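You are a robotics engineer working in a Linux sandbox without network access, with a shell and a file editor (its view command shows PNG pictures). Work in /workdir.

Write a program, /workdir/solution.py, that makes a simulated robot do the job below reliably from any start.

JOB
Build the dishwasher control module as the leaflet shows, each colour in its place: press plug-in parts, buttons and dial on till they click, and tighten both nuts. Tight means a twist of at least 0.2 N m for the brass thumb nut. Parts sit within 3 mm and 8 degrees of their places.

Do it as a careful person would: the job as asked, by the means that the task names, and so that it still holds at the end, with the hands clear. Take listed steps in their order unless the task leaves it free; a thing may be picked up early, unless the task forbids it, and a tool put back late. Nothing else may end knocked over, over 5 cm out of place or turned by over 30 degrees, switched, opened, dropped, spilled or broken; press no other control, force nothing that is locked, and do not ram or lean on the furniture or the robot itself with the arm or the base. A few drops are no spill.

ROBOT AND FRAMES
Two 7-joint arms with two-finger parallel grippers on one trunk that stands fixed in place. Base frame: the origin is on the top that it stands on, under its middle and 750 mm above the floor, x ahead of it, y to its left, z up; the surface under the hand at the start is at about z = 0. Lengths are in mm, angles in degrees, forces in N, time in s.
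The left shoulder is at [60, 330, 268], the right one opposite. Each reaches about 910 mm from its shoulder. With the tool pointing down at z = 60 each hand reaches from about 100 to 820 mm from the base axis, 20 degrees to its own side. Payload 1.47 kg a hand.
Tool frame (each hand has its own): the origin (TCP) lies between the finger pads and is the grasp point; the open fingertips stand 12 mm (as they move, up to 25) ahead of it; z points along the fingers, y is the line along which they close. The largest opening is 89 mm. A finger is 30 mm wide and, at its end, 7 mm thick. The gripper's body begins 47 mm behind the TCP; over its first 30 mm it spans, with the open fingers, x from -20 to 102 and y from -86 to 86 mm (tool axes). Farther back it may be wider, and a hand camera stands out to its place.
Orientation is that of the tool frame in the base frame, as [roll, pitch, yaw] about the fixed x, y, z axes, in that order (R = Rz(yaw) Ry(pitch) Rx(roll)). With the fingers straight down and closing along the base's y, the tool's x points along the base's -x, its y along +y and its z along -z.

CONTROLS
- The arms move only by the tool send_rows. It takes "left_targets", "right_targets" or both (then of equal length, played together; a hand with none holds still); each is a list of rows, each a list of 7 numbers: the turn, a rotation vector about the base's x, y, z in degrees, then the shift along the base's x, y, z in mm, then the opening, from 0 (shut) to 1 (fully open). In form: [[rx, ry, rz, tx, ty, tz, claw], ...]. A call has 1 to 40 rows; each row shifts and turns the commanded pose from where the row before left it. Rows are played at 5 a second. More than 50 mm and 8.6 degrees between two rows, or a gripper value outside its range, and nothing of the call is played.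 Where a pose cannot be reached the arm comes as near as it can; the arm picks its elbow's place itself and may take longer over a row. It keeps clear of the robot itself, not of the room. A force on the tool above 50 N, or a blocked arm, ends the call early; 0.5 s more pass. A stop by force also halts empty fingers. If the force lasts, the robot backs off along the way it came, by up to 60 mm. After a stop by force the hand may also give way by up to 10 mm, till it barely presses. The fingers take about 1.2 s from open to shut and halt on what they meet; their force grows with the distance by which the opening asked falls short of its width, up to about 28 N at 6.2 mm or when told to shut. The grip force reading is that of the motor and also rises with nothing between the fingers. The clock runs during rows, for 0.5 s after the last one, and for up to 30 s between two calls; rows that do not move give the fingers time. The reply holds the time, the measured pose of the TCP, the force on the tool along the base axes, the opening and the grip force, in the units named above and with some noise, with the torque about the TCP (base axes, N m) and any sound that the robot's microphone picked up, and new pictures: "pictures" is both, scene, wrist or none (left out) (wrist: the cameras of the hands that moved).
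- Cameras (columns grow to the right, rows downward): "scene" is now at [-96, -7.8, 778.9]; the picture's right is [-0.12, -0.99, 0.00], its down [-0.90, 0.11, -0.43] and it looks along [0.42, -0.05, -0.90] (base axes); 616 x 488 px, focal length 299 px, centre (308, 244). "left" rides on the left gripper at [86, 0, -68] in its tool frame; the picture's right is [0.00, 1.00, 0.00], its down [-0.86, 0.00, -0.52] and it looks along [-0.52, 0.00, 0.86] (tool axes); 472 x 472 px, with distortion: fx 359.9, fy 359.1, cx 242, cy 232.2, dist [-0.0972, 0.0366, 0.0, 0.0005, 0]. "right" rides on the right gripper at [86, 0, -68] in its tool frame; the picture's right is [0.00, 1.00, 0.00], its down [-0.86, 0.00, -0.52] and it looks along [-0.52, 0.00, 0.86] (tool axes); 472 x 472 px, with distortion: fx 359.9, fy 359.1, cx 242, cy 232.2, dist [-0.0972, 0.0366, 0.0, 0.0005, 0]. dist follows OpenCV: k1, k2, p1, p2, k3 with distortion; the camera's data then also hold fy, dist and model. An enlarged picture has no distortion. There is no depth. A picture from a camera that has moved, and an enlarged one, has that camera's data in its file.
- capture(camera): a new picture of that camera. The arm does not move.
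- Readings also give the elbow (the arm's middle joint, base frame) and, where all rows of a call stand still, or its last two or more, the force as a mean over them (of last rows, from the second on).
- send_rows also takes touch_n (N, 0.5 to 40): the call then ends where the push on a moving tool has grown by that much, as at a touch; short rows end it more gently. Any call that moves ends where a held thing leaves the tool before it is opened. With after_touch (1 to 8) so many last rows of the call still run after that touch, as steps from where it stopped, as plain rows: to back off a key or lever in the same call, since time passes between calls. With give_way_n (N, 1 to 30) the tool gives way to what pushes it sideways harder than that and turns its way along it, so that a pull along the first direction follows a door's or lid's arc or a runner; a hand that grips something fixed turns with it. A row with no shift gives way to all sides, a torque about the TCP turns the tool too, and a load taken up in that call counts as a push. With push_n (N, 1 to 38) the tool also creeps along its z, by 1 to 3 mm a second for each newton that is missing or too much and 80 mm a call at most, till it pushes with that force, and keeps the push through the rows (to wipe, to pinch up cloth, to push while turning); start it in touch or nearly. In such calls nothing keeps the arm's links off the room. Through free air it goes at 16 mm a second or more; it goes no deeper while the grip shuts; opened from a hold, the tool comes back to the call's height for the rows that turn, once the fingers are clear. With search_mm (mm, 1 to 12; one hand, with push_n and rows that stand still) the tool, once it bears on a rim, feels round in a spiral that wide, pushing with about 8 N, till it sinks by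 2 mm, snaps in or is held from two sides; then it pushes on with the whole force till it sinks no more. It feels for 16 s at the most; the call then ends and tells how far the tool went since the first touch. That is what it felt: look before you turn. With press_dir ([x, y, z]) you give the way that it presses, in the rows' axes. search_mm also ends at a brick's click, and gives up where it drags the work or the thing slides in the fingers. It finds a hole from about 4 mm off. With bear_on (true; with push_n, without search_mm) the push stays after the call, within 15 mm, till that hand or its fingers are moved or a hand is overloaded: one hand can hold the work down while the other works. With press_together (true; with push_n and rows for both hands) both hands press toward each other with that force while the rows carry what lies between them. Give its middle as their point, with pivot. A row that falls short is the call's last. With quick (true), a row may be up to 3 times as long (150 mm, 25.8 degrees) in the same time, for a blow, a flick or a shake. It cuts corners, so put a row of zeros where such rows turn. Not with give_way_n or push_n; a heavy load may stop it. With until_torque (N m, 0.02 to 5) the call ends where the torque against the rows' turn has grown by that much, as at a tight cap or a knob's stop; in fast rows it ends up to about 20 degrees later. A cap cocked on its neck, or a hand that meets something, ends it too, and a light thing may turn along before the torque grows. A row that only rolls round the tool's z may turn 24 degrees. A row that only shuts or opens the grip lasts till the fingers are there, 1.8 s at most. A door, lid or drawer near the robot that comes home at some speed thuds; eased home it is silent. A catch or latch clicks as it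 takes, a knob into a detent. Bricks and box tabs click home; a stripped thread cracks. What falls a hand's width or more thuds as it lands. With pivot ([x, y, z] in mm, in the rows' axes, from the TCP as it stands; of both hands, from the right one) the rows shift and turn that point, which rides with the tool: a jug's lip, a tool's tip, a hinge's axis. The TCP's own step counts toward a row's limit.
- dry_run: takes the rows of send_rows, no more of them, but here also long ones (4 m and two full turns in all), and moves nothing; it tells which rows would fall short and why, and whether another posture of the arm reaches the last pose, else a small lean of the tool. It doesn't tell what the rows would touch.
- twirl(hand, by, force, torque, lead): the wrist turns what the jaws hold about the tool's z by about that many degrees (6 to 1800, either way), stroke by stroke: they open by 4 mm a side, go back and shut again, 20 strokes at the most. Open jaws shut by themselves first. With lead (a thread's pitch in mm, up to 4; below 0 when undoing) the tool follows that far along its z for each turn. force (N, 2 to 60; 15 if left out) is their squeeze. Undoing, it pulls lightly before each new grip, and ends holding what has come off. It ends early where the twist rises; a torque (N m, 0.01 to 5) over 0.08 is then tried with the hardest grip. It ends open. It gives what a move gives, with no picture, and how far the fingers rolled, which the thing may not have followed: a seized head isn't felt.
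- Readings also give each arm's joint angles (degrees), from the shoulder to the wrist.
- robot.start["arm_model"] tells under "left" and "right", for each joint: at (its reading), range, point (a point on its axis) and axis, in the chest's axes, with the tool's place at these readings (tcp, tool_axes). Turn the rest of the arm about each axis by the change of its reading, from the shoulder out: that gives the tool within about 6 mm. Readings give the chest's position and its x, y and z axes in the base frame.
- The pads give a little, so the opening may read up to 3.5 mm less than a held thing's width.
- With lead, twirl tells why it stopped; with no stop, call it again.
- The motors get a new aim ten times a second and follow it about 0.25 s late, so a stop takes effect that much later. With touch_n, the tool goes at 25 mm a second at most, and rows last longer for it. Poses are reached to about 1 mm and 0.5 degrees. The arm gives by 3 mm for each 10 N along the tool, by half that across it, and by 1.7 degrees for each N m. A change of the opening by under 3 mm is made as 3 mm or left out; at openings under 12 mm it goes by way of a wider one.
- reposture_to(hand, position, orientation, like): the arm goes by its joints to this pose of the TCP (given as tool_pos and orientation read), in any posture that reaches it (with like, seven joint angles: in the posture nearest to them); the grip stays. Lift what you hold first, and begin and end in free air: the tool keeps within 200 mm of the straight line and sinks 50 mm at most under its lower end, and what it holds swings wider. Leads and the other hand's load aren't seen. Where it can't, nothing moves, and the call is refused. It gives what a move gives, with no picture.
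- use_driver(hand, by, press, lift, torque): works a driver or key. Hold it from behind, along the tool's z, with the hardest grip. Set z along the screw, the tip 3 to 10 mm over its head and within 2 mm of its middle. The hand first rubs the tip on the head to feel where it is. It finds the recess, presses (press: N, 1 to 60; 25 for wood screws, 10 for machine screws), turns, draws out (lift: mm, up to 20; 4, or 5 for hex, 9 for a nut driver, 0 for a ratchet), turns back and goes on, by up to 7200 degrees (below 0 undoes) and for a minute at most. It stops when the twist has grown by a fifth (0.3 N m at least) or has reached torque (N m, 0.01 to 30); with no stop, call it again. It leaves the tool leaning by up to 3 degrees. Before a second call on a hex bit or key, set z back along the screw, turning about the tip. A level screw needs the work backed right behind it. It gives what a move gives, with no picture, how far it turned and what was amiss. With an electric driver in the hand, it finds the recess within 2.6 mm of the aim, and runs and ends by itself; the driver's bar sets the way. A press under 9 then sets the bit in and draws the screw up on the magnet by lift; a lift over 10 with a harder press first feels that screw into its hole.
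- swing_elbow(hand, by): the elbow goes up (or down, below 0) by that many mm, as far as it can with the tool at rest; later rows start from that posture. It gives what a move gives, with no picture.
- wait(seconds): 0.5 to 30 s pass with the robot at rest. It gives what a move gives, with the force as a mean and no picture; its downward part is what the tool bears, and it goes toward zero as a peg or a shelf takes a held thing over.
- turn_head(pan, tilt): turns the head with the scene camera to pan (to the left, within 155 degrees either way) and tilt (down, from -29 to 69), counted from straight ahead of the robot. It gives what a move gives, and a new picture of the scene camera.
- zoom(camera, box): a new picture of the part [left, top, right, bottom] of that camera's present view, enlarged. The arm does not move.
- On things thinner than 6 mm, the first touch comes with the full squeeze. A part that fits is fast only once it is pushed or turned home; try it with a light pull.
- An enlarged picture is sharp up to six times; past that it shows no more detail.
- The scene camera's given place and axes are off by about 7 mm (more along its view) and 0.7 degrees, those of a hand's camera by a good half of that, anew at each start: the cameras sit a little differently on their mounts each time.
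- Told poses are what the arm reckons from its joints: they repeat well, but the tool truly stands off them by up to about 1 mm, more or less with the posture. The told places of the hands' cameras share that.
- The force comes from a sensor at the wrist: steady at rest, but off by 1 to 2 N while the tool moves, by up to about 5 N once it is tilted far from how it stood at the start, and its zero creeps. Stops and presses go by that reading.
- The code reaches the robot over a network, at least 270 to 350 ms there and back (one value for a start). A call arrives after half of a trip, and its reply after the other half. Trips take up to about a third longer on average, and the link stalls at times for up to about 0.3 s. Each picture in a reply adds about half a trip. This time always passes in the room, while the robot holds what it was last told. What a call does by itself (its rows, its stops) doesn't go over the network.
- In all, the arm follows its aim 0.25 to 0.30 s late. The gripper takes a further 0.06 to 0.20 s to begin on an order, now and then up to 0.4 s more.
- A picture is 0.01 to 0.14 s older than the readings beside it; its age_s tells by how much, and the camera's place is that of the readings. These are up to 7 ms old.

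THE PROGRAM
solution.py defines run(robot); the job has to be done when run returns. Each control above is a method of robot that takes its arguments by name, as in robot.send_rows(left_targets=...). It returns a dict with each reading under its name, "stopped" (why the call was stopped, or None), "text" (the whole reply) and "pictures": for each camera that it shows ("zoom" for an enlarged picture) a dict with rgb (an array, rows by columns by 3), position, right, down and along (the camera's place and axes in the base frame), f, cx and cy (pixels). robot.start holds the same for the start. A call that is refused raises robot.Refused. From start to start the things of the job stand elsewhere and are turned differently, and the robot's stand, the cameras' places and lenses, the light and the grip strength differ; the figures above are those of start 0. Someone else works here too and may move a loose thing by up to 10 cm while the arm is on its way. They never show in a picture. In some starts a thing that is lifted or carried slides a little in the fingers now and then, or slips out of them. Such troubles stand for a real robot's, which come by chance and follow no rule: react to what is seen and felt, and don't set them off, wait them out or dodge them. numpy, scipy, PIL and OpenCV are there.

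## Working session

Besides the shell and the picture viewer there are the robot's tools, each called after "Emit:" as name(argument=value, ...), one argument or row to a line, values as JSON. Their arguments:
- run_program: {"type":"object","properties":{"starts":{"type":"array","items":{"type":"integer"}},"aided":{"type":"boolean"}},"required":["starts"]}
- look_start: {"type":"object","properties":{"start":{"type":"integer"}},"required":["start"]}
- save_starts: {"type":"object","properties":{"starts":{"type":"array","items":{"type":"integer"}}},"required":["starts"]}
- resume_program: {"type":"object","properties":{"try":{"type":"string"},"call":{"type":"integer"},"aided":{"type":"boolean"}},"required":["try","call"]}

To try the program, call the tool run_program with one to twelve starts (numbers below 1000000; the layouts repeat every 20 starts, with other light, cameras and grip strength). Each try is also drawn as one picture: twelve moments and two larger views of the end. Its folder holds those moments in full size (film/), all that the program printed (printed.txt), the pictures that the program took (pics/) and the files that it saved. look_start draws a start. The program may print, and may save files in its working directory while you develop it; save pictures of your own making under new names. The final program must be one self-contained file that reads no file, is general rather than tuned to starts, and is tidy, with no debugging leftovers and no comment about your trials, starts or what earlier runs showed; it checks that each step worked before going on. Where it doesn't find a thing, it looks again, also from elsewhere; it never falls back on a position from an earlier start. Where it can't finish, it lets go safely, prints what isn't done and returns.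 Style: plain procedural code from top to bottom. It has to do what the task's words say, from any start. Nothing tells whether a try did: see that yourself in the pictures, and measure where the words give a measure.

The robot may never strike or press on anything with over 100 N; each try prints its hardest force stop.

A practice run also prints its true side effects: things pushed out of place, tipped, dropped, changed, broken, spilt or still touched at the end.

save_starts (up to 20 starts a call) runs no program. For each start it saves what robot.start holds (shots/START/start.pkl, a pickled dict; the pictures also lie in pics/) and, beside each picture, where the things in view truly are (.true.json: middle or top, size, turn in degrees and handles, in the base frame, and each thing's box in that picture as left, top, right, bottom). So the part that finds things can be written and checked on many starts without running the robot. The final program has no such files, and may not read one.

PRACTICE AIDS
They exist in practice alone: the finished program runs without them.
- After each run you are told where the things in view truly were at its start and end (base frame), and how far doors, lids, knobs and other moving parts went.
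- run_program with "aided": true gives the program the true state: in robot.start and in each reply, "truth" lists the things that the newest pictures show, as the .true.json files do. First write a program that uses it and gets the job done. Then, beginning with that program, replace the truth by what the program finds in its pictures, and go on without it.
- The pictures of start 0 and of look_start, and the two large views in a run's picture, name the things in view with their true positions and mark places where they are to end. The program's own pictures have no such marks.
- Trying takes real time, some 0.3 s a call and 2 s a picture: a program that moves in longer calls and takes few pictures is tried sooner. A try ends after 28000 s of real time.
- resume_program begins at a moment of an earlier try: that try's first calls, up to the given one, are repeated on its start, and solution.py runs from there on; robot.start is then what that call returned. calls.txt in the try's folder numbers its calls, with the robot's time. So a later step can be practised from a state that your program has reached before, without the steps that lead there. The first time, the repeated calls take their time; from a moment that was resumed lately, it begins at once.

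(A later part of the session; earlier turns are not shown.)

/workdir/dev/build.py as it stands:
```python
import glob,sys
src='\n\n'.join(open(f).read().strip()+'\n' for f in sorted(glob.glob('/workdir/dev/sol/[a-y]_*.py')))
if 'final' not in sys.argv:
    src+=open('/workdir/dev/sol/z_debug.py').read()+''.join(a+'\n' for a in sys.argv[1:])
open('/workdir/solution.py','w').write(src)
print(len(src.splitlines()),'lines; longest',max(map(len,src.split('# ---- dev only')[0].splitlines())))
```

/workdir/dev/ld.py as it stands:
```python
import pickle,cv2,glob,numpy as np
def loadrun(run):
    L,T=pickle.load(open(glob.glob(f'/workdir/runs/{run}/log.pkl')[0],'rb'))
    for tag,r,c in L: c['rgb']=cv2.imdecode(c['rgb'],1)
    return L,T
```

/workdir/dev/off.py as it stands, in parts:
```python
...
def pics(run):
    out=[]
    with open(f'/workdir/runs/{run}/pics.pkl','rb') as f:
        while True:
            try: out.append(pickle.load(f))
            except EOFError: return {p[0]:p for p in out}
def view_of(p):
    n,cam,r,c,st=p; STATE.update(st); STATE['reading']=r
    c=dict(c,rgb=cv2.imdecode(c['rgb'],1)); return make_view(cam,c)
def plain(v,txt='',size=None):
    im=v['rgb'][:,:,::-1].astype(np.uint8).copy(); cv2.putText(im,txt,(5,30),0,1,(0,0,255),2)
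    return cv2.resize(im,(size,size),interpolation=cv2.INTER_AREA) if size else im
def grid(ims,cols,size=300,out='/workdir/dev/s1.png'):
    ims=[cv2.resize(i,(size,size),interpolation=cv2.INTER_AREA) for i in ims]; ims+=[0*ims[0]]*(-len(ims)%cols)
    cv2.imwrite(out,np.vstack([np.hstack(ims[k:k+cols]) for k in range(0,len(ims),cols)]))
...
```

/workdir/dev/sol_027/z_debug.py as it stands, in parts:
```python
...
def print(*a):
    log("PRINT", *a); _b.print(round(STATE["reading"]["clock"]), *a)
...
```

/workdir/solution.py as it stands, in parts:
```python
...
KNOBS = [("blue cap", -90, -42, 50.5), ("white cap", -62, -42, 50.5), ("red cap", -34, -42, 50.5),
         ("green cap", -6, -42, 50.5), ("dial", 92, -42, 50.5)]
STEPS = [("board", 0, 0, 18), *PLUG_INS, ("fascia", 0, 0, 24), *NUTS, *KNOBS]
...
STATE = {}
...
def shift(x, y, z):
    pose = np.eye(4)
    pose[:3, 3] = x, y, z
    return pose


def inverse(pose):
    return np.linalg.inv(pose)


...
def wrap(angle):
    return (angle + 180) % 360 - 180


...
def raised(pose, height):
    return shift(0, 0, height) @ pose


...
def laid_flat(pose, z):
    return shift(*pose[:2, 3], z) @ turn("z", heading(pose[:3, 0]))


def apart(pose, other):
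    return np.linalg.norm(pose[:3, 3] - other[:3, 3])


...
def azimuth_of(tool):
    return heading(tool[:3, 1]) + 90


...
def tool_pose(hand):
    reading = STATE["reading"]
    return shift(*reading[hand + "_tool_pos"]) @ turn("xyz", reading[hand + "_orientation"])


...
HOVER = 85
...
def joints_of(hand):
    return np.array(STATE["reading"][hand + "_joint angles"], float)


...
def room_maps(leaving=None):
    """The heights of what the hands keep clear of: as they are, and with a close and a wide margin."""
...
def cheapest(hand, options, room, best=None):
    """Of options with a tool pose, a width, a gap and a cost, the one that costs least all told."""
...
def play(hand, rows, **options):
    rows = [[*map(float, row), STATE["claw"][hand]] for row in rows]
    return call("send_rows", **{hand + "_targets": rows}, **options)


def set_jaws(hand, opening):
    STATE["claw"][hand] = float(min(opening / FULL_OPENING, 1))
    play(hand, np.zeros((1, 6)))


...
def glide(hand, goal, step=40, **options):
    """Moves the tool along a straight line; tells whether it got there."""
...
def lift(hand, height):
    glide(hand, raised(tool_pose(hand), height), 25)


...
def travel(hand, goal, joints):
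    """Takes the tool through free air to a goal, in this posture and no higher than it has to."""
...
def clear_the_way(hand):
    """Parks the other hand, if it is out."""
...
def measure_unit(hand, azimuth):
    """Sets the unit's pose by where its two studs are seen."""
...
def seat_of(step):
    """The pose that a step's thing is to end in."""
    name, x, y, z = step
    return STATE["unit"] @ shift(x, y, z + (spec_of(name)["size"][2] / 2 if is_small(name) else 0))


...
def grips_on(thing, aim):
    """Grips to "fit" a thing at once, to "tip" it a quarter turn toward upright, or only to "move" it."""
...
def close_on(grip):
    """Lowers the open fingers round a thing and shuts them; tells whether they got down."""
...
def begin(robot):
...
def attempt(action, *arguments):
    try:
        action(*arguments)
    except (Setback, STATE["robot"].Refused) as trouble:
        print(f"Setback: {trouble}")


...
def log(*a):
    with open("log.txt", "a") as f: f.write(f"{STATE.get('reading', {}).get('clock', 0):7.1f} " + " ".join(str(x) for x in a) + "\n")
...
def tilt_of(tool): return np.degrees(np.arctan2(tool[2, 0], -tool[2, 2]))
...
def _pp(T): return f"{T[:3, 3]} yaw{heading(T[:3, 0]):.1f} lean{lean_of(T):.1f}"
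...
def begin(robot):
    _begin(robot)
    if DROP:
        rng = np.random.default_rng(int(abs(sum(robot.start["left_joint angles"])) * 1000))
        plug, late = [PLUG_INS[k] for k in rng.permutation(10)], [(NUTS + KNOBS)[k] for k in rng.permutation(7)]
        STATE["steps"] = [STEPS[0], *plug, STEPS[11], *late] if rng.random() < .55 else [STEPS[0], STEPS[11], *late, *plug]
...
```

```bash
cd /workdir; sed -n '1121,1136p;1170,1183p' runs/027_start109/log.txt | cut -c1-220; echo; for r in 022_start49 027_start113 027_start115 023_start62 022_start53 022_start42; do echo $r; grep -B6 "slide_unit" runs/$r/log.txt | cut -c1-200 | tail -7; done
```

```text
 1666.2 == ROUND ('dial', 92, -42, 50.5)
 1668.1 #784 r repo 0  [170.1 -41.3 244.7] az105 t15.2 j[ 62. -43.   0. 154.  12.  59. -48.] like[ 63. -43.  -0. 154.  12.  59. -48.] o 23.5  
 1668.1 #785 zoom right
 1668.1 #786 zoom right
 1668.1     measure_unit [181.7 -87.6  -0. ] yaw-75.0 lean0.0 (1.5s)
 1671.7 #787 r repo 0  [189.7 -85.6 162.5] az105 t-0.1 j[ 61. -35.   1. 159.   0.  56. -43.] like[ 62. -35.  -0. 159.  -0.  56. -43.] o 23.5  
 1673.3 #788 r send 1  [189.8 -85.2 162.9] az105 t-0.1 F[0.5, -0.5, -0.7] Tz-0.01 o 19.7  
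 1675.1 #789 r send 4  [189.1 -85.8 110.5] az105 t-0.1 F[0.6, -0.5, -0.7] Tz-0.01 o 19.7  
 1677.3 #790 r send 7 {'touch_n': 4} [190.1 -84.7  84.1] az105 t0.2 F[0.7, -0.5, -0.8] Tz0.0 o 19.7  
 1678.8 #791 r send 3 {'touch_n': 4} [189.4 -85.8  78.7] az105 t-0.2 F[0.5, -0.6, -0.7] Tz0.0 o 19.7  
 1680.5 #792 r send 1  [189.7 -85.7  78.8] az105 t-0.2 F[1.5, 0.0, 0.1] Tz-0.22 o 12.0  
 1682.9 #793 r send 15 {'touch_n': 28} [189.7 -85.4  78.7] az105 t-0.5 F[0.3, -0.2, -0.7] Tz-0.04 o 12.0  STOP stopped in row 7 (right hand): the force on the tool changed by as much as 
 1684.2 #794 r send 1  [189.7 -85.6  78.6] az105 t-0.1 F[0.5, -0.5, -0.7] Tz0.0 o 19.7  
 1686.0 #795 r send 5  [189.9 -85.3 163.3] az105 t-0.1 F[0.5, -0.6, -0.8] Tz-0.01 o 19.7  
 1686.0     slide_unit goal [195.3 -64.1   0. ] yaw-74.9 lean0.0 now [181.6 -88.3   0. ] yaw-74.8 lean0.0 (1.9s)
 1686.0 == ROUND ('dial', 92, -42, 50.5)
 1755.3 #825 zoom right
 1755.3 #826 zoom right
 1755.3     measure_unit [181.5 -87.6  -0. ] yaw-75.0 lean0.0 (2.1s)
 1759.4 #827 r repo 0  [188.8 -85.8 162.8] az105 t0.1 j[ 61. -36.   1. 160.   1.  56. -43.] like[ 62. -35.  -0. 159.  -0.  56. -43.] o 88.3  
 1761.4 #828 r send 1  [189.  -85.4 163.1] az105 t0.1 F[0.3, -0.5, -0.6] Tz-0.01 o 19.7  
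 1763.1 #829 r send 4  [189.7 -85.9 110.5] az105 t0.1 F[0.5, -0.7, -0.7] Tz-0.01 o 19.7  
 1765.4 #830 r send 7 {'touch_n': 4} [188.5 -85.7  83.6] az105 t0.1 F[0.3, -0.6, -0.8] Tz0.0 o 19.7  
 1767.0 #831 r send 3 {'touch_n': 4} [189.7 -84.8  78.8] az105 t-0.2 F[0.5, -0.6, -0.8] Tz-0.01 o 19.7  
 1768.7 #832 r send 1  [189.4 -84.6  78.9] az105 t-0.2 F[-1.0, -0.4, -0.7] Tz0.1 o 12.0  
 1771.0 #833 r send 15 {'touch_n': 28} [189.6 -84.3  78.8] az105 t-0.6 F[-0.6, -1.0, -0.2] Tz-0.01 o 12.0  STOP stopped in row 7 (right hand): the force on the tool changed by as much as 
 1772.4 #834 r send 1  [189.5 -84.4  78.8] az105 t-0.2 F[0.6, -0.7, -0.8] Tz-0.01 o 19.7  
 1774.3 #835 r send 5  [189.3 -84.8 164.2] az105 t-0.2 F[0.4, -0.6, -0.9] Tz-0.02 o 19.7  
 1774.3     slide_unit goal [195.3 -64.1   0. ] yaw-74.9 lean0.0 now [181.3 -87.4   0. ] yaw-74.8 lean0.0 (2.4s)
 1774.3 == ROUND ('dial', 92, -42, 50.5)

022_start49
 1610.4 #786 l send 7 {'touch_n': 4} [188.4 -85.1  83.6] az-75 t0.0 F[0.1, 0.0, 0.3] Tz0.01 o 19.5  
 1611.8 #787 l send 3 {'touch_n': 4} [187.6 -85.9  79.1] az-75 t-0.3 F[0.3, 0.2, 0.3] Tz0.01 o 19.5  
 1613.5 #788 l send 1  [188.4 -85.6  79.2] az-75 t-0.3 F[2.6, 0.9, 0.5] Tz-0.11 o 11.9  
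 1617.3 #789 l send 15 {'touch_n': 28} [197.6 -68.6  79.5] az-75 t0.7 F[-8.2, -11.0, 0.1] Tz0.07 o 11.9  
 1619.0 #790 l send 1  [197.5 -68.6  79.5] az-75 t0.7 F[0.4, 0.1, 0.1] Tz0.01 o 19.5  
 1620.9 #791 l send 5  [203.1 -61.7 162.1] az-75 t0.4 F[-0.1, 0.4, -0.2] Tz0.01 o 19.5  
 1620.9     slide_unit goal [195.4 -63.9  -0. ] yaw-74.7 lean0.0 now [189.4 -71.7   0. ] yaw-75.4 lean0.0 (1.5s)
027_start113
 1196.3 #540 l send 7 {'touch_n': 4} [202.7 -95.   84.5] az261 t0.1 F[0.4, -0.9, -0.3] Tz0.0 o 20.9  
 1197.9 #541 l send 4 {'touch_n': 4} [203.3 -93.6  78.2] az261 t0.1 F[0.3, -1.0, -0.5] Tz0.01 o 20.9  
 1199.4 #542 l send 1  [203.2 -93.7  78.4] az261 t-0.4 F[0.2, -1.9, -0.5] Tz-0.01 o 12.1  
 1203.3 #543 l send 15 {'touch_n': 28} [218.  -85.9  79.2] az260 t0.7 F[-14.0, -7.0, 0.7] Tz-0.09 o 12.1  
 1205.2 #544 l send 1  [217.9 -85.9  79. ] az260 t0.7 F[0.4, -0.5, -0.6] Tz0.01 o 19.6  
 1207.1 #545 l send 5  [227.1 -81.1 163.7] az261 t0.3 F[0.5, -0.7, -0.7] Tz0.0 o 19.6  
 1207.1     slide_unit goal [235.5 -82.2  -0. ] yaw80.8 lean0.0 now [224.9 -88.1   0. ] yaw79.8 lean0.0 (1.8s)
027_start115
  861.3 #380 l send 7 {'touch_n': 4} [ 199.4 -141.3   59. ] az-80 t-0.2 F[0.3, 0.1, 0.3] Tz0.01 o 42.0  
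  863.0 #381 l send 4 {'touch_n': 4} [ 199.4 -141.5   52.6] az-80 t0.3 F[0.3, 0.1, 0.6] Tz0.0 o 42.0  
  864.7 #382 l send 1  [ 199.4 -141.6   52.9] az-80 t0.4 F[-0.2, -0.7, 0.6] Tz0.03 o 33.9  
  870.2 #383 l send 23 {'touch_n': 28} [ 216.2 -110.4   55.5] az264 t0.6 F[-9.4, -9.0, 2.4] Tz0.77 o 35.3  
  871.9 #384 l send 1  [ 216.2 -110.3   55.2] az264 t0.5 F[0.0, 0.0, 0.5] Tz0.0 o 41.7  
  873.8 #385 l send 5  [ 221.6 -104.   137.7] az263 t-0.1 F[0.2, 0.0, 0.4] Tz0.0 o 41.7  
  873.8     slide_unit goal [ 221.3 -105.2    0. ] yaw173.2 lean0.0 now [ 215.5 -110.9    0. ] yaw174.3 lean0.0 (0.9s)
023_start62
  773.7 #376 l send 7 {'touch_n': 4} [ 245.3 -158.2   58.3] az-85 t0.1 F[0.2, 0.4, 0.0] Tz0.01 o 42.0  
  775.1 #377 l send 3 {'touch_n': 4} [ 246.1 -157.5   53.7] az-85 t-0.3 F[0.6, 0.4, 0.1] Tz0.01 o 42.0  
  776.8 #378 l send 1  [ 246.  -157.5   53.7] az-85 t-0.3 F[0.2, 1.0, 1.2] Tz-0.03 o 33.9  
  782.0 #379 l send 22 {'touch_n': 28} [ 268.9 -134.7   54.8] az-86 t0.8 F[-10.3, -7.5, 0.9] Tz-0.21 o 33.9  
  783.8 #380 l send 1  [ 268.8 -134.6   55.3] az-86 t0.7 F[0.5, 0.6, -0.2] Tz0.0 o 42.3  
  785.6 #381 l send 5  [ 278.  -127.9  138.4] az-86 t0.3 F[0.3, 0.5, -0.3] Tz0.0 o 42.3  
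  785.6     slide_unit goal [ 276.6 -128.8   -0. ] yaw-175.3 lean0.0 now [ 268.4 -135.5    0. ] yaw-176.4 lean0.0 (1.2s)
022_start53
 1090.5 #501 l send 7 {'touch_n': 4} [202.4 -92.6  84.5] az261 t-0.0 F[0.2, 0.1, 0.5] Tz-0.01 o 20.8  
 1092.2 #502 l send 4 {'touch_n': 4} [203.5 -94.5  78.7] az261 t-0.0 F[0.0, 0.1, 0.3] Tz-0.01 o 20.8  
 1093.8 #503 l send 1  [203.4 -94.4  78.7] az261 t-0.0 F[-1.2, 0.1, 2.0] Tz-0.09 o 12.0  
 1097.7 #504 l send 15 {'touch_n': 28} [218.6 -85.5  79.6] az260 t0.7 F[-13.8, -6.4, 1.2] Tz-0.13 o 12.0  
 1099.5 #505 l send 1  [218.5 -85.6  79.4] az260 t0.8 F[-0.1, 0.0, 0.2] Tz-0.02 o 19.6  
 1101.4 #506 l send 5  [227.2 -80.9 163.5] az261 t-0.1 F[0.1, 0.1, 0.3] Tz-0.02 o 19.6  
 1101.4     slide_unit goal [235.1 -81.7   0. ] yaw80.9 lean0.0 now [225.6 -87.7   0. ] yaw80.2 lean0.0 (1.2s)
022_start42
  874.0 #400 l send 7 {'touch_n': 4} [ 245.6 -157.8   58.4] az-86 t-0.1 F[0.8, 0.6, -0.6] Tz0.01 o 42.0  
  875.5 #401 l send 3 {'touch_n': 4} [ 245.5 -157.8   53.3] az-85 t-0.1 F[0.7, 0.7, -0.5] Tz0.01 o 42.0  
  877.3 #402 l send 1  [ 245.9 -157.8   53.4] az-85 t-0.1 F[1.1, 0.6, -0.1] Tz0.01 o 34.1  
  882.8 #403 l send 23 {'touch_n': 28} [ 266.4 -135.8   54.6] az-86 t0.9 F[-10.0, -8.4, -0.2] Tz-0.01 o 34.1  
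  884.6 #404 l send 1  [ 266.4 -135.8   55.1] az-86 t0.7 F[0.6, 0.5, -0.8] Tz0.01 o 42.4  
  886.6 #405 l send 5  [ 276.6 -128.8  137.5] az-85 t0.3 F[0.7, 0.5, -0.8] Tz0.01 o 42.4  
  886.6     slide_unit goal [ 276.  -128.3   -0. ] yaw-175.0 lean0.0 now [ 265.9 -136.7    0. ] yaw-176.1 lean0.0 (1.2s)
```

```bash
cd /workdir; ls runs/027_start109; grep -nE "^ *(79[2-4]|83[3])\b" runs/027_start109/calls.txt | cut -c1-600; grep -n "touch_n': 28" runs/027_start109/log.txt | cut -c1-200
```

```text
calls.txt
film
film.png
log.txt
pics
pics.pkl
printed.txt
solution.py
792:792 1550.5 s reposture_to
793:793 1552.5 s reposture_to
794:794 1552.8 s zoom
833:833 1626.6 s send_rows
1132: 1682.9 #793 r send 15 {'touch_n': 28} [189.7 -85.4  78.7] az105 t-0.5 F[0.3, -0.2, -0.7] Tz-0.04 o 12.0  STOP stopped in row 7 (right hand): the force on the tool changed by as much as 
1179: 1771.0 #833 r send 15 {'touch_n': 28} [189.6 -84.3  78.8] az105 t-0.6 F[-0.6, -1.0, -0.2] Tz-0.01 o 12.0  STOP stopped in row 7 (right hand): the force on the tool changed by as much as 
1228: 1869.2 #875 r send 15 {'touch_n': 28} [189.6 -84.9  78. ] az105 t-0.5 F[-0.9, -0.6, 0.1] Tz-0.11 o 12.0  STOP stopped in row 7 (right hand): the force on the tool changed by as much as 
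1276: 1959.3 #916 r send 15 {'touch_n': 28} [189.8 -85.1  77.9] az105 t-0.7 F[-1.7, -1.5, 0.3] Tz-0.02 o 12.0  STOP stopped in row 7 (right hand): the force on the tool changed by as much as 
1322: 2044.0 #955 r send 15 {'touch_n': 28} [190.  -85.7  79.1] az105 t-0.7 F[-0.6, -0.6, -0.7] Tz0.01 o 12.0  STOP stopped in row 7 (right hand): the force on the tool changed by as much as 
1371: 2135.6 #997 r send 15 {'touch_n': 28} [189.8 -85.5  78. ] az105 t-0.6 F[-1.0, -1.0, -0.7] Tz0.09 o 12.0  STOP stopped in row 7 (right hand): the force on the tool changed by as much as 
1419: 2223.9 #1038 r send 15 {'touch_n': 28} [189.5 -84.3  78.3] az105 t-0.4 F[0.1, 0.0, -0.9] Tz-0.04 o 12.0  STOP stopped in row 8 (right hand): the force on the tool changed by as much as 
1465: 2308.3 #1077 r send 15 {'touch_n': 28} [189.5 -84.7  78. ] az105 t-0.6 F[-0.6, -0.4, -0.6] Tz0.05 o 12.0  STOP stopped in row 7 (right hand): the force on the tool changed by as much as 
1514: 2401.5 #1119 r send 15 {'touch_n': 28} [189.8 -85.4  77.9] az105 t-0.6 F[-1.8, -0.6, -0.5] Tz-0.06 o 12.0  STOP stopped in row 7 (right hand): the force on the tool changed by as much as 
1562: 2490.3 #1160 r send 15 {'touch_n': 28} [189.7 -85.4  78. ] az105 t-0.7 F[-1.0, 0.1, -0.8] Tz-0.12 o 12.0  STOP stopped in row 8 (right hand): the force on the tool changed by as much as 
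1608: 2574.2 #1199 r send 15 {'touch_n': 28} [189.6 -85.4  77.8] az105 t-0.6 F[-1.1, -0.4, -1.1] Tz-0.08 o 12.0  STOP stopped in row 7 (right hand): the force on the tool changed by as much as 
1657: 2669.4 #1241 r send 15 {'touch_n': 28} [189.6 -84.8  78.2] az105 t-0.8 F[-1.1, -1.1, -0.3] Tz0.16 o 12.0  STOP stopped in row 7 (right hand): the force on the tool changed by as much as 
1704: 2756.0 #1281 r send 15 {'touch_n': 28} [189.9 -85.4  78.9] az105 t-0.7 F[-0.8, -0.1, -1.0] Tz-0.06 o 12.0  STOP stopped in row 7 (right hand): the force on the tool changed by as much as 
1750: 2841.6 #1320 r send 15 {'touch_n': 28} [189.9 -84.9  78.2] az105 t-0.4 F[-0.6, 0.6, -1.0] Tz-0.13 o 12.0  STOP stopped in row 7 (right hand): the force on the tool changed by as much as 
1799: 2932.7 #1362 r send 15 {'touch_n': 28} [189.7 -84.6  78.4] az105 t-0.5 F[-0.2, 0.1, -0.9] Tz-0.06 o 12.0  STOP stopped in row 7 (right hand): the force on the tool changed by as much as 
1847: 3019.7 #1403 r send 15 {'touch_n': 28} [189.5 -83.9  78.1] az105 t-0.6 F[-0.1, 0.1, -0.6] Tz-0.18 o 12.0  STOP stopped in row 8 (right hand): the force on the tool changed by as much as 
```

```bash
cd /workdir; cat > /tmp/t14.py <<'E'
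exec(open('/workdir/dev/off.py').read())
P=pics('027_start109'); ks=[k for k in sorted(P) if 785<=k<=826]
print(ks)
grid([plain(view_of(P[k]),str(k)) for k in ks[:2]+ks[2:14][:0]+[ks[4],ks[5],ks[8],ks[13]]],3,420)
E
OMP_NUM_THREADS=1 python3 /tmp/t14.py
```

```text
[785, 786, 798, 800, 802, 804, 806, 808, 812, 814, 816, 818, 820, 822, 825, 826]
```

View /workdir/dev/s1.png

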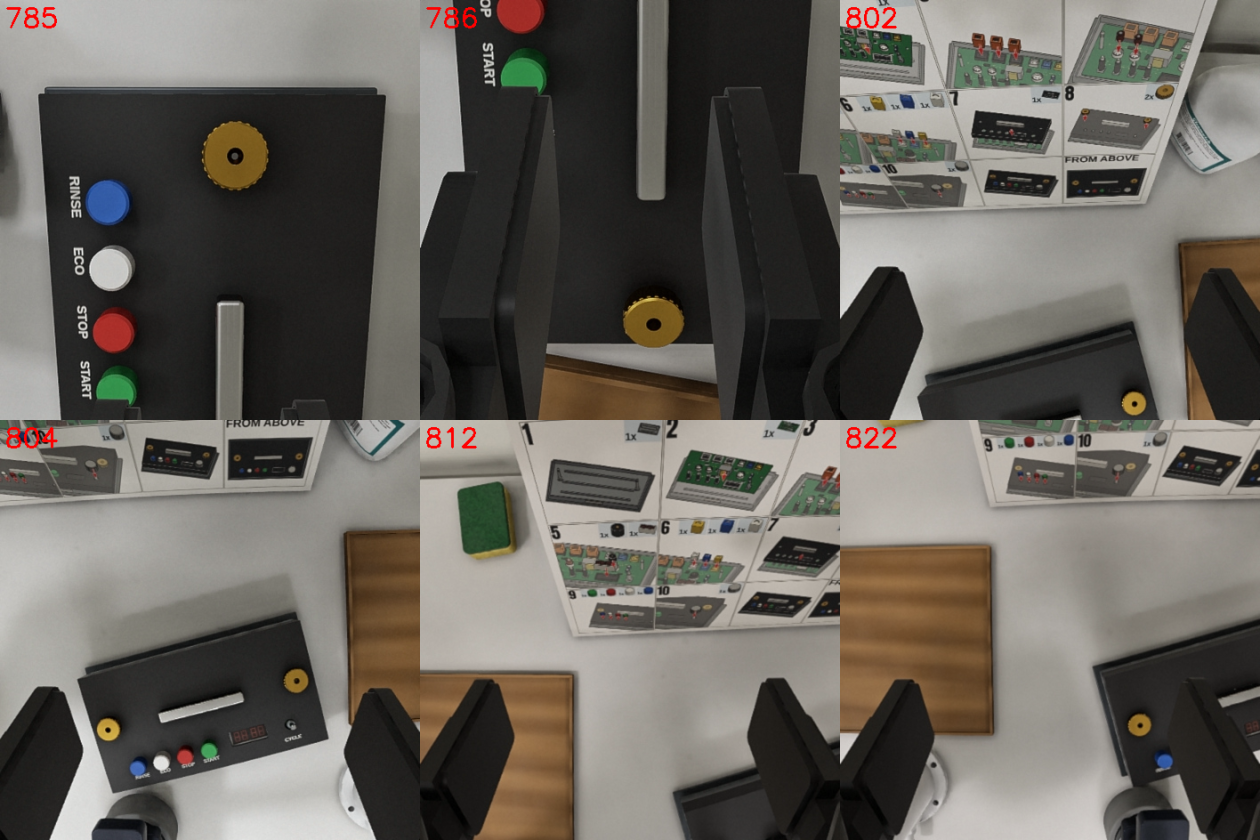

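```bash
cd /workdir; python3 dev/build.py >/dev/null; cat >> solution.py <<'E'

def run(robot):
    begin(robot); attempt(clear_the_way, None)
    STATE["steps"] = [STEPS[0], STEPS[11], KNOBS[4]]
    while len(STATE["steps"]) > 1 and STATE["reading"]["clock"] < 700: attempt(work_on, STATE["steps"][0])
    home = STATE["unit"]; top = STEPS[11]
    for hand, az in (("right", 105), ("left", -75)):
        def grab():
            grips = [dict(g, gap=4) for g in grips_on(dict(name=top[0], pose=seat_of(top)), "move") if abs(wrap(azimuth_of(g["tool"]) - az)) < 30 and abs(tilt_of(g["tool"])) < 5]
            clear_the_way(hand); g = cheapest(hand, grips, room_maps(STATE["unit"])); hold = inverse(g["tool"]) @ STATE["unit"]
            measure_unit(hand, az); g["tool"] = STATE["unit"] @ inverse(hold); travel(hand, raised(g["tool"], HOVER), g["joints"]); close_on(g); return g, hold
        g, hold = grab(); log("TEST glide")
        t0 = tool_pose(hand); d = np.array([13.8, 24, 0])
        r = play(hand, [np.r_[0, 0, 0, d / 14]] * 14 + [np.zeros(6)], touch_n=28); log("TEXT", r["text"][:700])
        set_jaws(hand, 20); lift(hand, HOVER)
        g, hold = grab(); log("TEST steps")
        s = 1 if apart(STATE["unit"], home) < 6 else -1
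        for k in range(7):
            r = play(hand, [np.r_[0, 0, 0, s * d / 14]] * 2 + [np.zeros(6)] * 2); log("   torque", r[hand + "_wrist_torque"], joints_of(hand))
            if r["stopped"]: break
        set_jaws(hand, 20); lift(hand, HOVER)
        g, hold = grab(); log("TEST lifted")
        s = 1 if apart(STATE["unit"], home) < 6 else -1
        r = play(hand, [np.r_[0, 0, 0, 0, 0, 1.5]] + [np.r_[0, 0, 0, s * d / 14]] * 14 + [np.zeros(6)], touch_n=28); log("TEXT", r["text"][:300])
        set_jaws(hand, 20); lift(hand, HOVER)
E
```

```text
(no output)
```

Emit:
run_program(
  starts=[109],
  aided=true,
)

```text
start 109: the program crashed; ended at 356 s after 222 calls; force stops 1, the hardest at 50 N; side effects: none; picture: runs/028_start109/film.png
truly, at the start (base frame, mm): control housing middle [182.0, -88.0, 30.0], turned -75.0 degrees; green circuit board middle [201.0, 340.0, 30.0], turned -90.0 degrees; control fascia middle [233.0, -412.0, 29.0], turned -87.0 degrees; plug-in relay middle [441.0, 312.0, 8.0], turned -167.0 degrees; timer display middle [370.0, 532.0, 11.0], turned 130.0 degrees; board buzzer middle [347.0, 370.0, 17.0], turned -90.0 degrees; white coding plug middle [328.0, 247.0, 14.0], turned -19.0 degrees; yellow coding plug middle [357.0, 261.0, 14.0], turned -67.0 degrees; brass thumb nut middle [375.0, -201.0, 8.0], turned 22.0 degrees; control module leaflet middle [536.0, -5.0, 133.0], turned -88.0 degrees; dish sponge middle [592.0, 322.0, 16.0]; spray bottle middle [536.0, -289.0, 135.0], turned 31.0 degrees; relay parts board middle [255.0, 340.0, 6.0], turned -90.0 degrees
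truly, at the end (base frame, mm): control housing middle [194.0, -69.0, 30.0], turned -75.0 degrees; green circuit board middle [193.0, -70.0, 40.0], turned -75.0 degrees; control fascia middle [194.0, -69.0, 45.0], turned -75.0 degrees; plug-in relay middle [441.0, 312.0, 8.0], turned -167.0 degrees; round board fuse middle [299.0, 288.0, 17.0], turned -90.0 degrees; round board fuse middle [299.0, 236.0, 17.0], turned -90.0 degrees; white coding plug middle [328.0, 247.0, 14.0], turned -19.0 degrees; blue coding plug middle [283.0, 328.0, 14.0], turned -150.0 degrees; yellow coding plug middle [357.0, 261.0, 14.0], turned -67.0 degrees; brass thumb nut middle [384.0, -330.0, 16.0], turned 42.0 degrees; brass thumb nut middle [375.0, -201.0, 8.0], turned 22.0 degrees; blue button cap middle [343.0, -485.0, 15.0], turned -87.0 degrees; white button cap middle [328.0, -372.0, 15.0], turned -101.0 degrees; red button cap middle [386.0, -437.0, 15.0], turned 103.0 degrees; green button cap middle [384.0, -399.0, 15.0], turned 48.0 degrees; cycle dial middle [382.0, -505.0, 17.0], turned -87.0 degrees
truly, parts that move: spray bottle trigger turns from 0 (shut) to 20 (open) degrees: -0 at the start, -0 to -0 on the way, -0 at the end
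Traceback (most recent call last):
  File "solution.py", line 2239, in run
    g, hold = grab(); log("TEST steps")
              ~~~~^^
  File "solution.py", line 2234, in grab
    measure_unit(hand, az); g["tool"] = STATE["unit"] @ inverse(hold); travel(hand, raised(g["tool"], HOVER), g["joints"]); close_on(g); return g, hold
    ~~~~~~~~~~~~^^^^^^^^^^
  File "solution.py", line 2123, in g
    t = _time.process_time(); r = f(*a, **k); s = show(r, *a, **k)
                                  ~^^^^^^^^^
  File "solution.py", line 1307, in measure_unit
    raise Setback("the housing isn't where it was")
<run_path>.Setback: the housing isn't where it was
```

```bash
cd /workdir; grep -n "STOP" runs/028_start109/log.txt | cut -c1-260; grep -B8 -A14 "TEST glide" runs/028_start109/log.txt | cut -c1-420; grep -c . runs/028_start109/calls.txt
```

```text
163:  200.2 #95 r send 35 {'touch_n': 5} [188.  -86.4  54.9] az15 t-15.3 F[0.1, 0.2, -2.1] Tz0.0 o 34.1  STOP stopped in row 33 (right hand): the force on the tool changed by as much as
218:  246.0 #115 r send 35 {'touch_n': 5} [190.7 -90.3  91.7] az-74 t-15.2 F[-0.5, 0.6, -0.6] Tz-0.02 o 12.0  STOP stopped in row 27 (right hand): the force on the tool changed by as much as
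223:  248.1 #117 r send 12 {'touch_n': 5} [190.9 -90.7  91.6] az-74 t-15.3 F[-0.4, 0.1, -2.1] Tz-0.02 o 12.0  STOP stopped in row 4 (right hand): the force on the tool changed by as much as 
229:  256.9 #120 r send 4 {'touch_n': 5} [191.  -92.6  79.5] az-74 t-15.3 F[0.4, -2.8, -1.6] Tz-0.07 o 12.0  STOP stopped in row 3 (right hand): the force on the tool changed by as much as 
247:  279.2 #133 r send 15 {'touch_n': 28} [190.2 -85.2  78.7] az105 t-0.4 F[-1.3, 0.4, -0.2] Tz-0.01 o 12.0  STOP stopped in row 7 (right hand): the force on the tool changed by as much as 
287:  301.6 #148 r send 4  [191.  -81.6  76.8] az105 t-1.1 F[-1.1, 0.0, -0.2] Tz-0.04 o 12.0  STOP stopped in row 3 (right hand): the force on the tool passed its limit at 50
302:  319.8 #160 r send 16 {'touch_n': 28} [191.8 -82.6  79.3] az105 t-0.7 F[0.0, 0.8, -0.1] Tz0.01 o 12.0  STOP stopped in row 9 (right hand): the force on the tool changed by as much as 
  265.3 #126 zoom right
  265.3     measure_unit [181.8 -87.8  -0. ] yaw-74.9 lean0.0 (0.7s)
  268.1 #127 r repo 0  [189.1 -85.3 163. ] az105 t0.0 j[ 62. -35.   1. 159.   0.  56. -43.] like[ 62. -35.  -0. 159.  -0.  56. -43.] o 24.5  
  269.4 #128 r send 1  [189.2 -85.4 163. ] az105 t-0.0 F[-0.4, 0.0, -0.2] Tz0.0 o 19.7  
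  271.1 #129 r send 4  [189.6 -86.4 110.5] az105 t-0.2 F[-0.6, 0.1, -0.2] Tz0.0 o 19.7  
  273.4 #130 r send 7 {'touch_n': 4} [189.8 -85.7  83.9] az105 t0.1 F[-0.4, 0.4, -0.1] Tz0.0 o 19.7  
  274.9 #131 r send 3 {'touch_n': 4} [190.1 -85.6  78.8] az105 t0.3 F[-0.6, 0.1, -0.3] Tz0.0 o 19.7  
  277.0 #132 r send 1  [189.9 -85.8  78.8] az105 t0.3 F[-1.3, 0.0, -0.2] Tz-0.08 o 12.0  
  277.0 TEST glide
  279.2 #133 r send 15 {'touch_n': 28} [190.2 -85.2  78.7] az105 t-0.4 F[-1.3, 0.4, -0.2] Tz-0.01 o 12.0  STOP stopped in row 7 (right hand): the force on the tool changed by as much as 
  279.2 TEXT clock: 279.2
left_tool_pos: [230.0, 660.7, 340.0]
left_orientation: [179.9, 0.0, 60.0]
left_force: [0.1, 0.6, 0.2]
left_wrist_torque: [-0.1, 0.02, 0.0]
left_opening: 88.8
left_grip_force: 0.0
left_joint angles: [-60.5, -20.7, -1.9, 119.1, -0.6, 81.6, -2.3]
left_elbow: [31.9, 284.3, 561.0]
right_tool_pos: [190.2, -85.2, 78.7]
right_orientation: [-179.0, 0.4, 105.4]
right_force: [-1.3, 0.4, -0.2]
right_wrist_torque: [-0.21, -0.15, -0.01]
--
  333.5 #168 zoom left
  333.5     measure_unit [184.1 -83.3  -0. ] yaw-74.8 lean0.0 (0.9s)
  336.4 #169 l repo 0  [191.8 -80.4 163.2] az-75 t0.1 j[ 73.  -3.  -1. 131.  -0.  51.  -3.] like[ 72.  -3.   1. 131.   0.  51.  -3.] o 88.8  
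  338.5 #170 l send 1  [191.9 -80.8 163.3] az-75 t0.1 F[0.1, 0.4, 0.1] Tz0.0 o 19.9  
  340.2 #171 l send 4  [191.3 -80.9 110.4] az-75 t0.1 F[0.2, 0.8, -0.3] Tz0.01 o 19.9  
  342.5 #172 l send 7 {'touch_n': 4} [192.5 -81.3  84.4] az-75 t-0.3 F[0.1, 0.1, 0.2] Tz-0.01 o 19.9  
  344.1 #173 l send 4 {'touch_n': 4} [192.1 -81.3  78.6] az-75 t0.1 F[0.0, 0.4, 0.3] Tz0.0 o 19.9  
  345.8 #174 l send 1  [192.3 -81.3  78.7] az-75 t0.1 F[-0.1, 0.0, 0.3] Tz0.0 o 12.0  
  345.8 TEST glide
  349.6 #175 l send 15 {'touch_n': 28} [201.9 -65.   81.7] az-75 t1.2 F[-7.6, -12.1, -0.1] Tz0.1 o 12.0  
  349.6 TEXT clock: 349.6
left_tool_pos: [201.9, -65.0, 81.7]
left_orientation: [179.6, -1.2, -75.1]
left_force: [-7.6, -12.1, -0.1]
left_wrist_torque: [-0.37, 0.27, 0.1]
left_opening: 12.0
left_grip_force: 28.4
left_joint angles: [70.5, 4.0, -0.4, 139.6, 0.9, 35.2, -5.8]
left_elbow: [84.9, 260.9, 557.1]
right_tool_pos: [229.9, -660.1, 340.4]
right_orientation: [179.9, -0.2, -60.0]
right_force: [-0.3, 0.2, 0.0]
right_wrist_torque: [-0.03, -0.04, 0.0]
222
```

```bash
cd /workdir; sed -n '282,291p;299,304p' runs/028_start109/log.txt | cut -c1-260
```

```text
  296.8    torque [0.32, 0.17, 0.24] [ 61.2 -21.5   1.  166.3   1.   35.4 -44. ]
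  298.5 #146 r send 4  [190.  -84.6  77.6] az105 t-0.2 F[-9.8, -17.9, 11.0] Tz0.14 o 12.0  
  298.5    torque [0.07, 0.14, 0.14] [ 61.2 -21.1   0.9 165.9   1.1  35.8 -44.1]
  300.1 #147 r send 4  [190.1 -84.4  77.6] az105 t-0.5 F[-13.7, -22.5, 14.9] Tz0.14 o 12.0  
  300.1    torque [-0.08, 0.18, 0.14] [ 61.2 -20.7   0.9 165.4   1.1  36.3 -44.2]
  301.6 #148 r send 4  [191.  -81.6  76.8] az105 t-1.1 F[-1.1, 0.0, -0.2] Tz-0.04 o 12.0  STOP stopped in row 3 (right hand): the force on the tool passed its limit at 50
  301.6    torque [-0.07, 0.01, -0.04] [ 61.  -19.7   1.5 164.7   0.6  36.3 -43.3]
  303.0 #149 r send 1  [191.  -81.6  76.8] az105 t-1.1 F[-0.4, 0.1, -0.3] Tz0.0 o 19.7  
  304.8 #150 r send 5  [191.2 -81.8 162. ] az105 t-1.1 F[-0.7, 0.2, -0.2] Tz-0.01 o 19.7  
  306.3 #151 r repo 0  [170.1 -41.6 244.8] az105 t15.1 j[ 62. -43.   0. 154.  12.  59. -48.] like[ 63. -43.  -0. 154.  12.  59. -48.] o 19.7  
  315.6 #158 r send 3 {'touch_n': 4} [191.4 -83.3  78.2] az105 t-0.1 F[-0.6, 0.3, -0.2] Tz0.0 o 19.7  
  317.1 #159 r send 1  [191.1 -83.4  78.3] az105 t-0.1 F[-2.5, -0.7, 1.8] Tz0.22 o 12.0  
  317.1 TEST lifted
  319.8 #160 r send 16 {'touch_n': 28} [191.8 -82.6  79.3] az105 t-0.7 F[0.0, 0.8, -0.1] Tz0.01 o 12.0  STOP stopped in row 9 (right hand): the force on the tool changed by as much as 
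  319.8 TEXT clock: 319.8
left_tool_pos: [230.0, 660.6, 340.0]
```

```bash
cd /workdir; python3 dev/build.py >/dev/null; cat >> solution.py <<'E'

def run(robot):
    begin(robot); attempt(clear_the_way, None)
    STATE["steps"] = [STEPS[0], STEPS[11], KNOBS[4]]
    while len(STATE["steps"]) > 1 and STATE["reading"]["clock"] < 700: attempt(work_on, STATE["steps"][0])
    home = STATE["unit"]; top = STEPS[11]
    for hand, az, step, opt in (("right", 105, 1, dict(push_n=1, touch_n=28)), ("left", -75, 1, dict(push_n=1, touch_n=28)), ("right", 105, .7, dict(push_n=1)), ("left", -75, 1, dict(push_n=1)), ("left", -75, 2, dict(touch_n=28))):
        grips = [dict(g, gap=4) for g in grips_on(dict(name=top[0], pose=seat_of(top)), "move") if abs(wrap(azimuth_of(g["tool"]) - az)) < 30 and abs(tilt_of(g["tool"])) < 5]
        clear_the_way(hand); g = cheapest(hand, grips, room_maps(STATE["unit"])); hold = inverse(g["tool"]) @ STATE["unit"]
        measure_unit(hand, az); g["tool"] = STATE["unit"] @ inverse(hold); travel(hand, raised(g["tool"], HOVER), g["joints"]); close_on(g)
        place = shift(13.8, 24, 0) @ home if apart(STATE["unit"], home) < 10 else home
        log("TEST", hand, opt, _pp(place))
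        try: glide(hand, place @ inverse(hold), step, **opt)
        except robot.Refused as e: log("REFUSED", e)
        log("TEXT", STATE["reading"]["stopped"], STATE["reading"]["text"].split("head pan")[-1][-300:].replace("\n", " "))
        STATE["unit"] = laid_flat(tool_pose(hand) @ hold, 0)
        set_jaws(hand, 20); lift(hand, HOVER)
    measure_unit(hand, az)
E
```

```text
(no output)
```

Emit:
run_program(
  starts=[109],
  aided=true,
)

```text
start 109: the program ran to its end; ended at 395 s after 236 calls; force stops 0; side effects: none; picture: runs/029_start109/film.png
truly, at the start (base frame, mm): control housing middle [182.0, -88.0, 30.0], turned -75.0 degrees; green circuit board middle [201.0, 340.0, 30.0], turned -90.0 degrees; control fascia middle [233.0, -412.0, 29.0], turned -87.0 degrees; plug-in relay middle [441.0, 312.0, 8.0], turned -167.0 degrees; timer display middle [370.0, 532.0, 11.0], turned 130.0 degrees; board buzzer middle [347.0, 370.0, 17.0], turned -90.0 degrees; white coding plug middle [328.0, 247.0, 14.0], turned -19.0 degrees; yellow coding plug middle [357.0, 261.0, 14.0], turned -67.0 degrees; brass thumb nut middle [375.0, -201.0, 8.0], turned 22.0 degrees; control module leaflet middle [536.0, -5.0, 133.0], turned -88.0 degrees; dish sponge middle [592.0, 322.0, 16.0]; spray bottle middle [536.0, -289.0, 135.0], turned 31.0 degrees; relay parts board middle [255.0, 340.0, 6.0], turned -90.0 degrees
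truly, at the end (base frame, mm): control housing middle [187.0, -79.0, 30.0], turned -74.0 degrees; green circuit board middle [187.0, -79.0, 40.0], turned -74.0 degrees; control fascia middle [187.0, -80.0, 45.0], turned -74.0 degrees; plug-in relay middle [441.0, 312.0, 8.0], turned -167.0 degrees; round board fuse middle [299.0, 288.0, 17.0], turned -90.0 degrees; round board fuse middle [299.0, 236.0, 17.0], turned -90.0 degrees; white coding plug middle [328.0, 247.0, 14.0], turned -19.0 degrees; blue coding plug middle [283.0, 328.0, 14.0], turned -150.0 degrees; yellow coding plug middle [357.0, 261.0, 14.0], turned -67.0 degrees; brass thumb nut middle [384.0, -330.0, 16.0], turned 42.0 degrees; brass thumb nut middle [375.0, -201.0, 8.0], turned 22.0 degrees; blue button cap middle [343.0, -485.0, 15.0], turned -87.0 degrees; white button cap middle [328.0, -372.0, 15.0], turned -101.0 degrees; red button cap middle [386.0, -437.0, 15.0], turned 103.0 degrees; green button cap middle [384.0, -399.0, 15.0], turned 48.0 degrees; cycle dial middle [382.0, -505.0, 17.0], turned -87.0 degrees
truly, parts that move: spray bottle trigger turns from 0 (shut) to 20 (open) degrees: -0 at the start, -0 to -0 on the way, -0 at the end
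```

```bash
cd /workdir; grep -E -A2 "TEST|measure_unit" runs/029_start109/log.txt | grep -E "TEST|TEXT|measure_unit|push_n|touch_n|REFUSED" | cut -c1-330
```

```text
  151.1     measure_unit [181.5 -88.3  -0. ] yaw-74.8 lean0.0 (0.5s)
  199.3     measure_unit [181.4 -88.2  -0. ] yaw-74.7 lean0.0 (0.8s)
  254.4     measure_unit [181.9 -87.5  -0. ] yaw-74.8 lean0.0 (0.7s)
  266.2 TEST right {'push_n': 1, 'touch_n': 28} [195.2 -64.2  -0. ] yaw-74.7 lean0.0
  272.9 #133 r send 29 {'push_n': 1, 'touch_n': 28} [198.9 -71.2  79.7] az105 t-1.3 F[-9.4, -14.3, 2.1] Tz0.12 o 12.0  
  272.9 TEXT None _opening: 12.0 right_grip_force: 27.7 right_joint angles: [60.5, -17.2, 1.5, 161.9, 0.3, 36.8, -43.5] right_elbow: [41.1, -360.9, 563.0] right joints allow a turn about the tool's z of: [260.0, -180.0] chest position: [-0.0, 0.1, 267.9] chest axes: [[1.0, 0.0, 0.0], [0.0, 1.0, 0.0], [0.0, 0.0, 1.0]]
  287.4     measure_unit [191.2 -72.9   0. ] yaw-74.6 lean0.0 (0.9s)
  300.7 TEST left {'push_n': 1, 'touch_n': 28} [181.4 -88.2  -0. ] yaw-74.7 lean0.0
  305.6 #148 l send 20 {'push_n': 1, 'touch_n': 28} [194.3 -78.1  78.1] az-74 t-1.1 F[7.1, 14.8, 1.5] Tz-0.23 o 12.0  
  305.6 TEXT None ht_opening: 19.7 right_grip_force: 0.1 right_joint angles: [-64.5, -20.9, 1.5, 119.3, 0.5, 81.5, -3.3] right_elbow: [36.9, -279.1, 560.2] left joints allow a turn about the tool's z of: [180.0, -180.0] chest position: [-0.0, 0.1, 267.9] chest axes: [[1.0, 0.0, 0.0], [0.0, 1.0, 0.0], [0.0, 0.0, 1.0]]
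  319.0     measure_unit [186.8 -80.3   0. ] yaw-74.3 lean0.0 (0.8s)
  330.6 TEST right {'push_n': 1} [195.2 -64.2  -0. ] yaw-74.7 lean0.0
  336.9 #162 r send 27 {'push_n': 1} [198.8 -69.5  79.4] az105 t-0.9 F[-7.5, -11.3, -1.7] Tz0.2 o 12.0  
  336.9 TEXT None _opening: 12.0 right_grip_force: 28.1 right_joint angles: [60.5, -17.1, 1.6, 161.9, 0.9, 36.4, -44.2] right_elbow: [41.2, -360.0, 564.0] right joints allow a turn about the tool's z of: [260.0, -180.0] chest position: [-0.0, 0.1, 267.9] chest axes: [[1.0, 0.0, 0.0], [0.0, 1.0, 0.0], [0.0, 0.0, 1.0]]
  351.7     measure_unit [191.4 -72.1   0. ] yaw-74.3 lean0.0 (0.8s)
  363.0 TEST left {'push_n': 1} [181.4 -88.2  -0. ] yaw-74.7 lean0.0
  367.9 #177 l send 20 {'push_n': 1} [194.8 -77.   78.9] az-74 t-1.1 F[6.7, 15.2, 1.5] Tz-0.1 o 12.0  
  367.9 TEXT None ht_opening: 19.7 right_grip_force: 0.1 right_joint angles: [-64.5, -20.7, 1.5, 119.2, 0.6, 81.8, -3.0] right_elbow: [38.1, -280.2, 561.1] left joints allow a turn about the tool's z of: [180.0, -180.0] chest position: [-0.0, 0.1, 267.9] chest axes: [[1.0, 0.0, 0.0], [0.0, 1.0, 0.0], [0.0, 0.0, 1.0]]
  373.7     measure_unit [187.5 -77.9   0. ] yaw-74.0 lean0.0 (0.8s)
  385.6 TEST left {'touch_n': 28} [181.4 -88.2  -0. ] yaw-74.7 lean0.0
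  387.8 #189 l send 7 {'touch_n': 28} [194.4 -78.   78.2] az-74 t-1.1 F[8.1, 19.4, 8.1] Tz-0.09 o 12.0  
  387.8 TEXT None ht_opening: 19.7 right_grip_force: 0.1 right_joint angles: [-64.5, -20.7, 1.5, 119.2, 0.6, 81.8, -3.0] right_elbow: [38.1, -280.2, 561.1] left joints allow a turn about the tool's z of: [180.0, -180.0] chest position: [-0.0, 0.1, 267.9] chest axes: [[1.0, 0.0, 0.0], [0.0, 1.0, 0.0], [0.0, 0.0, 1.0]]
  393.9     measure_unit [186.9 -79.3  -0. ] yaw-74.1 lean0.0 (0.7s)
```

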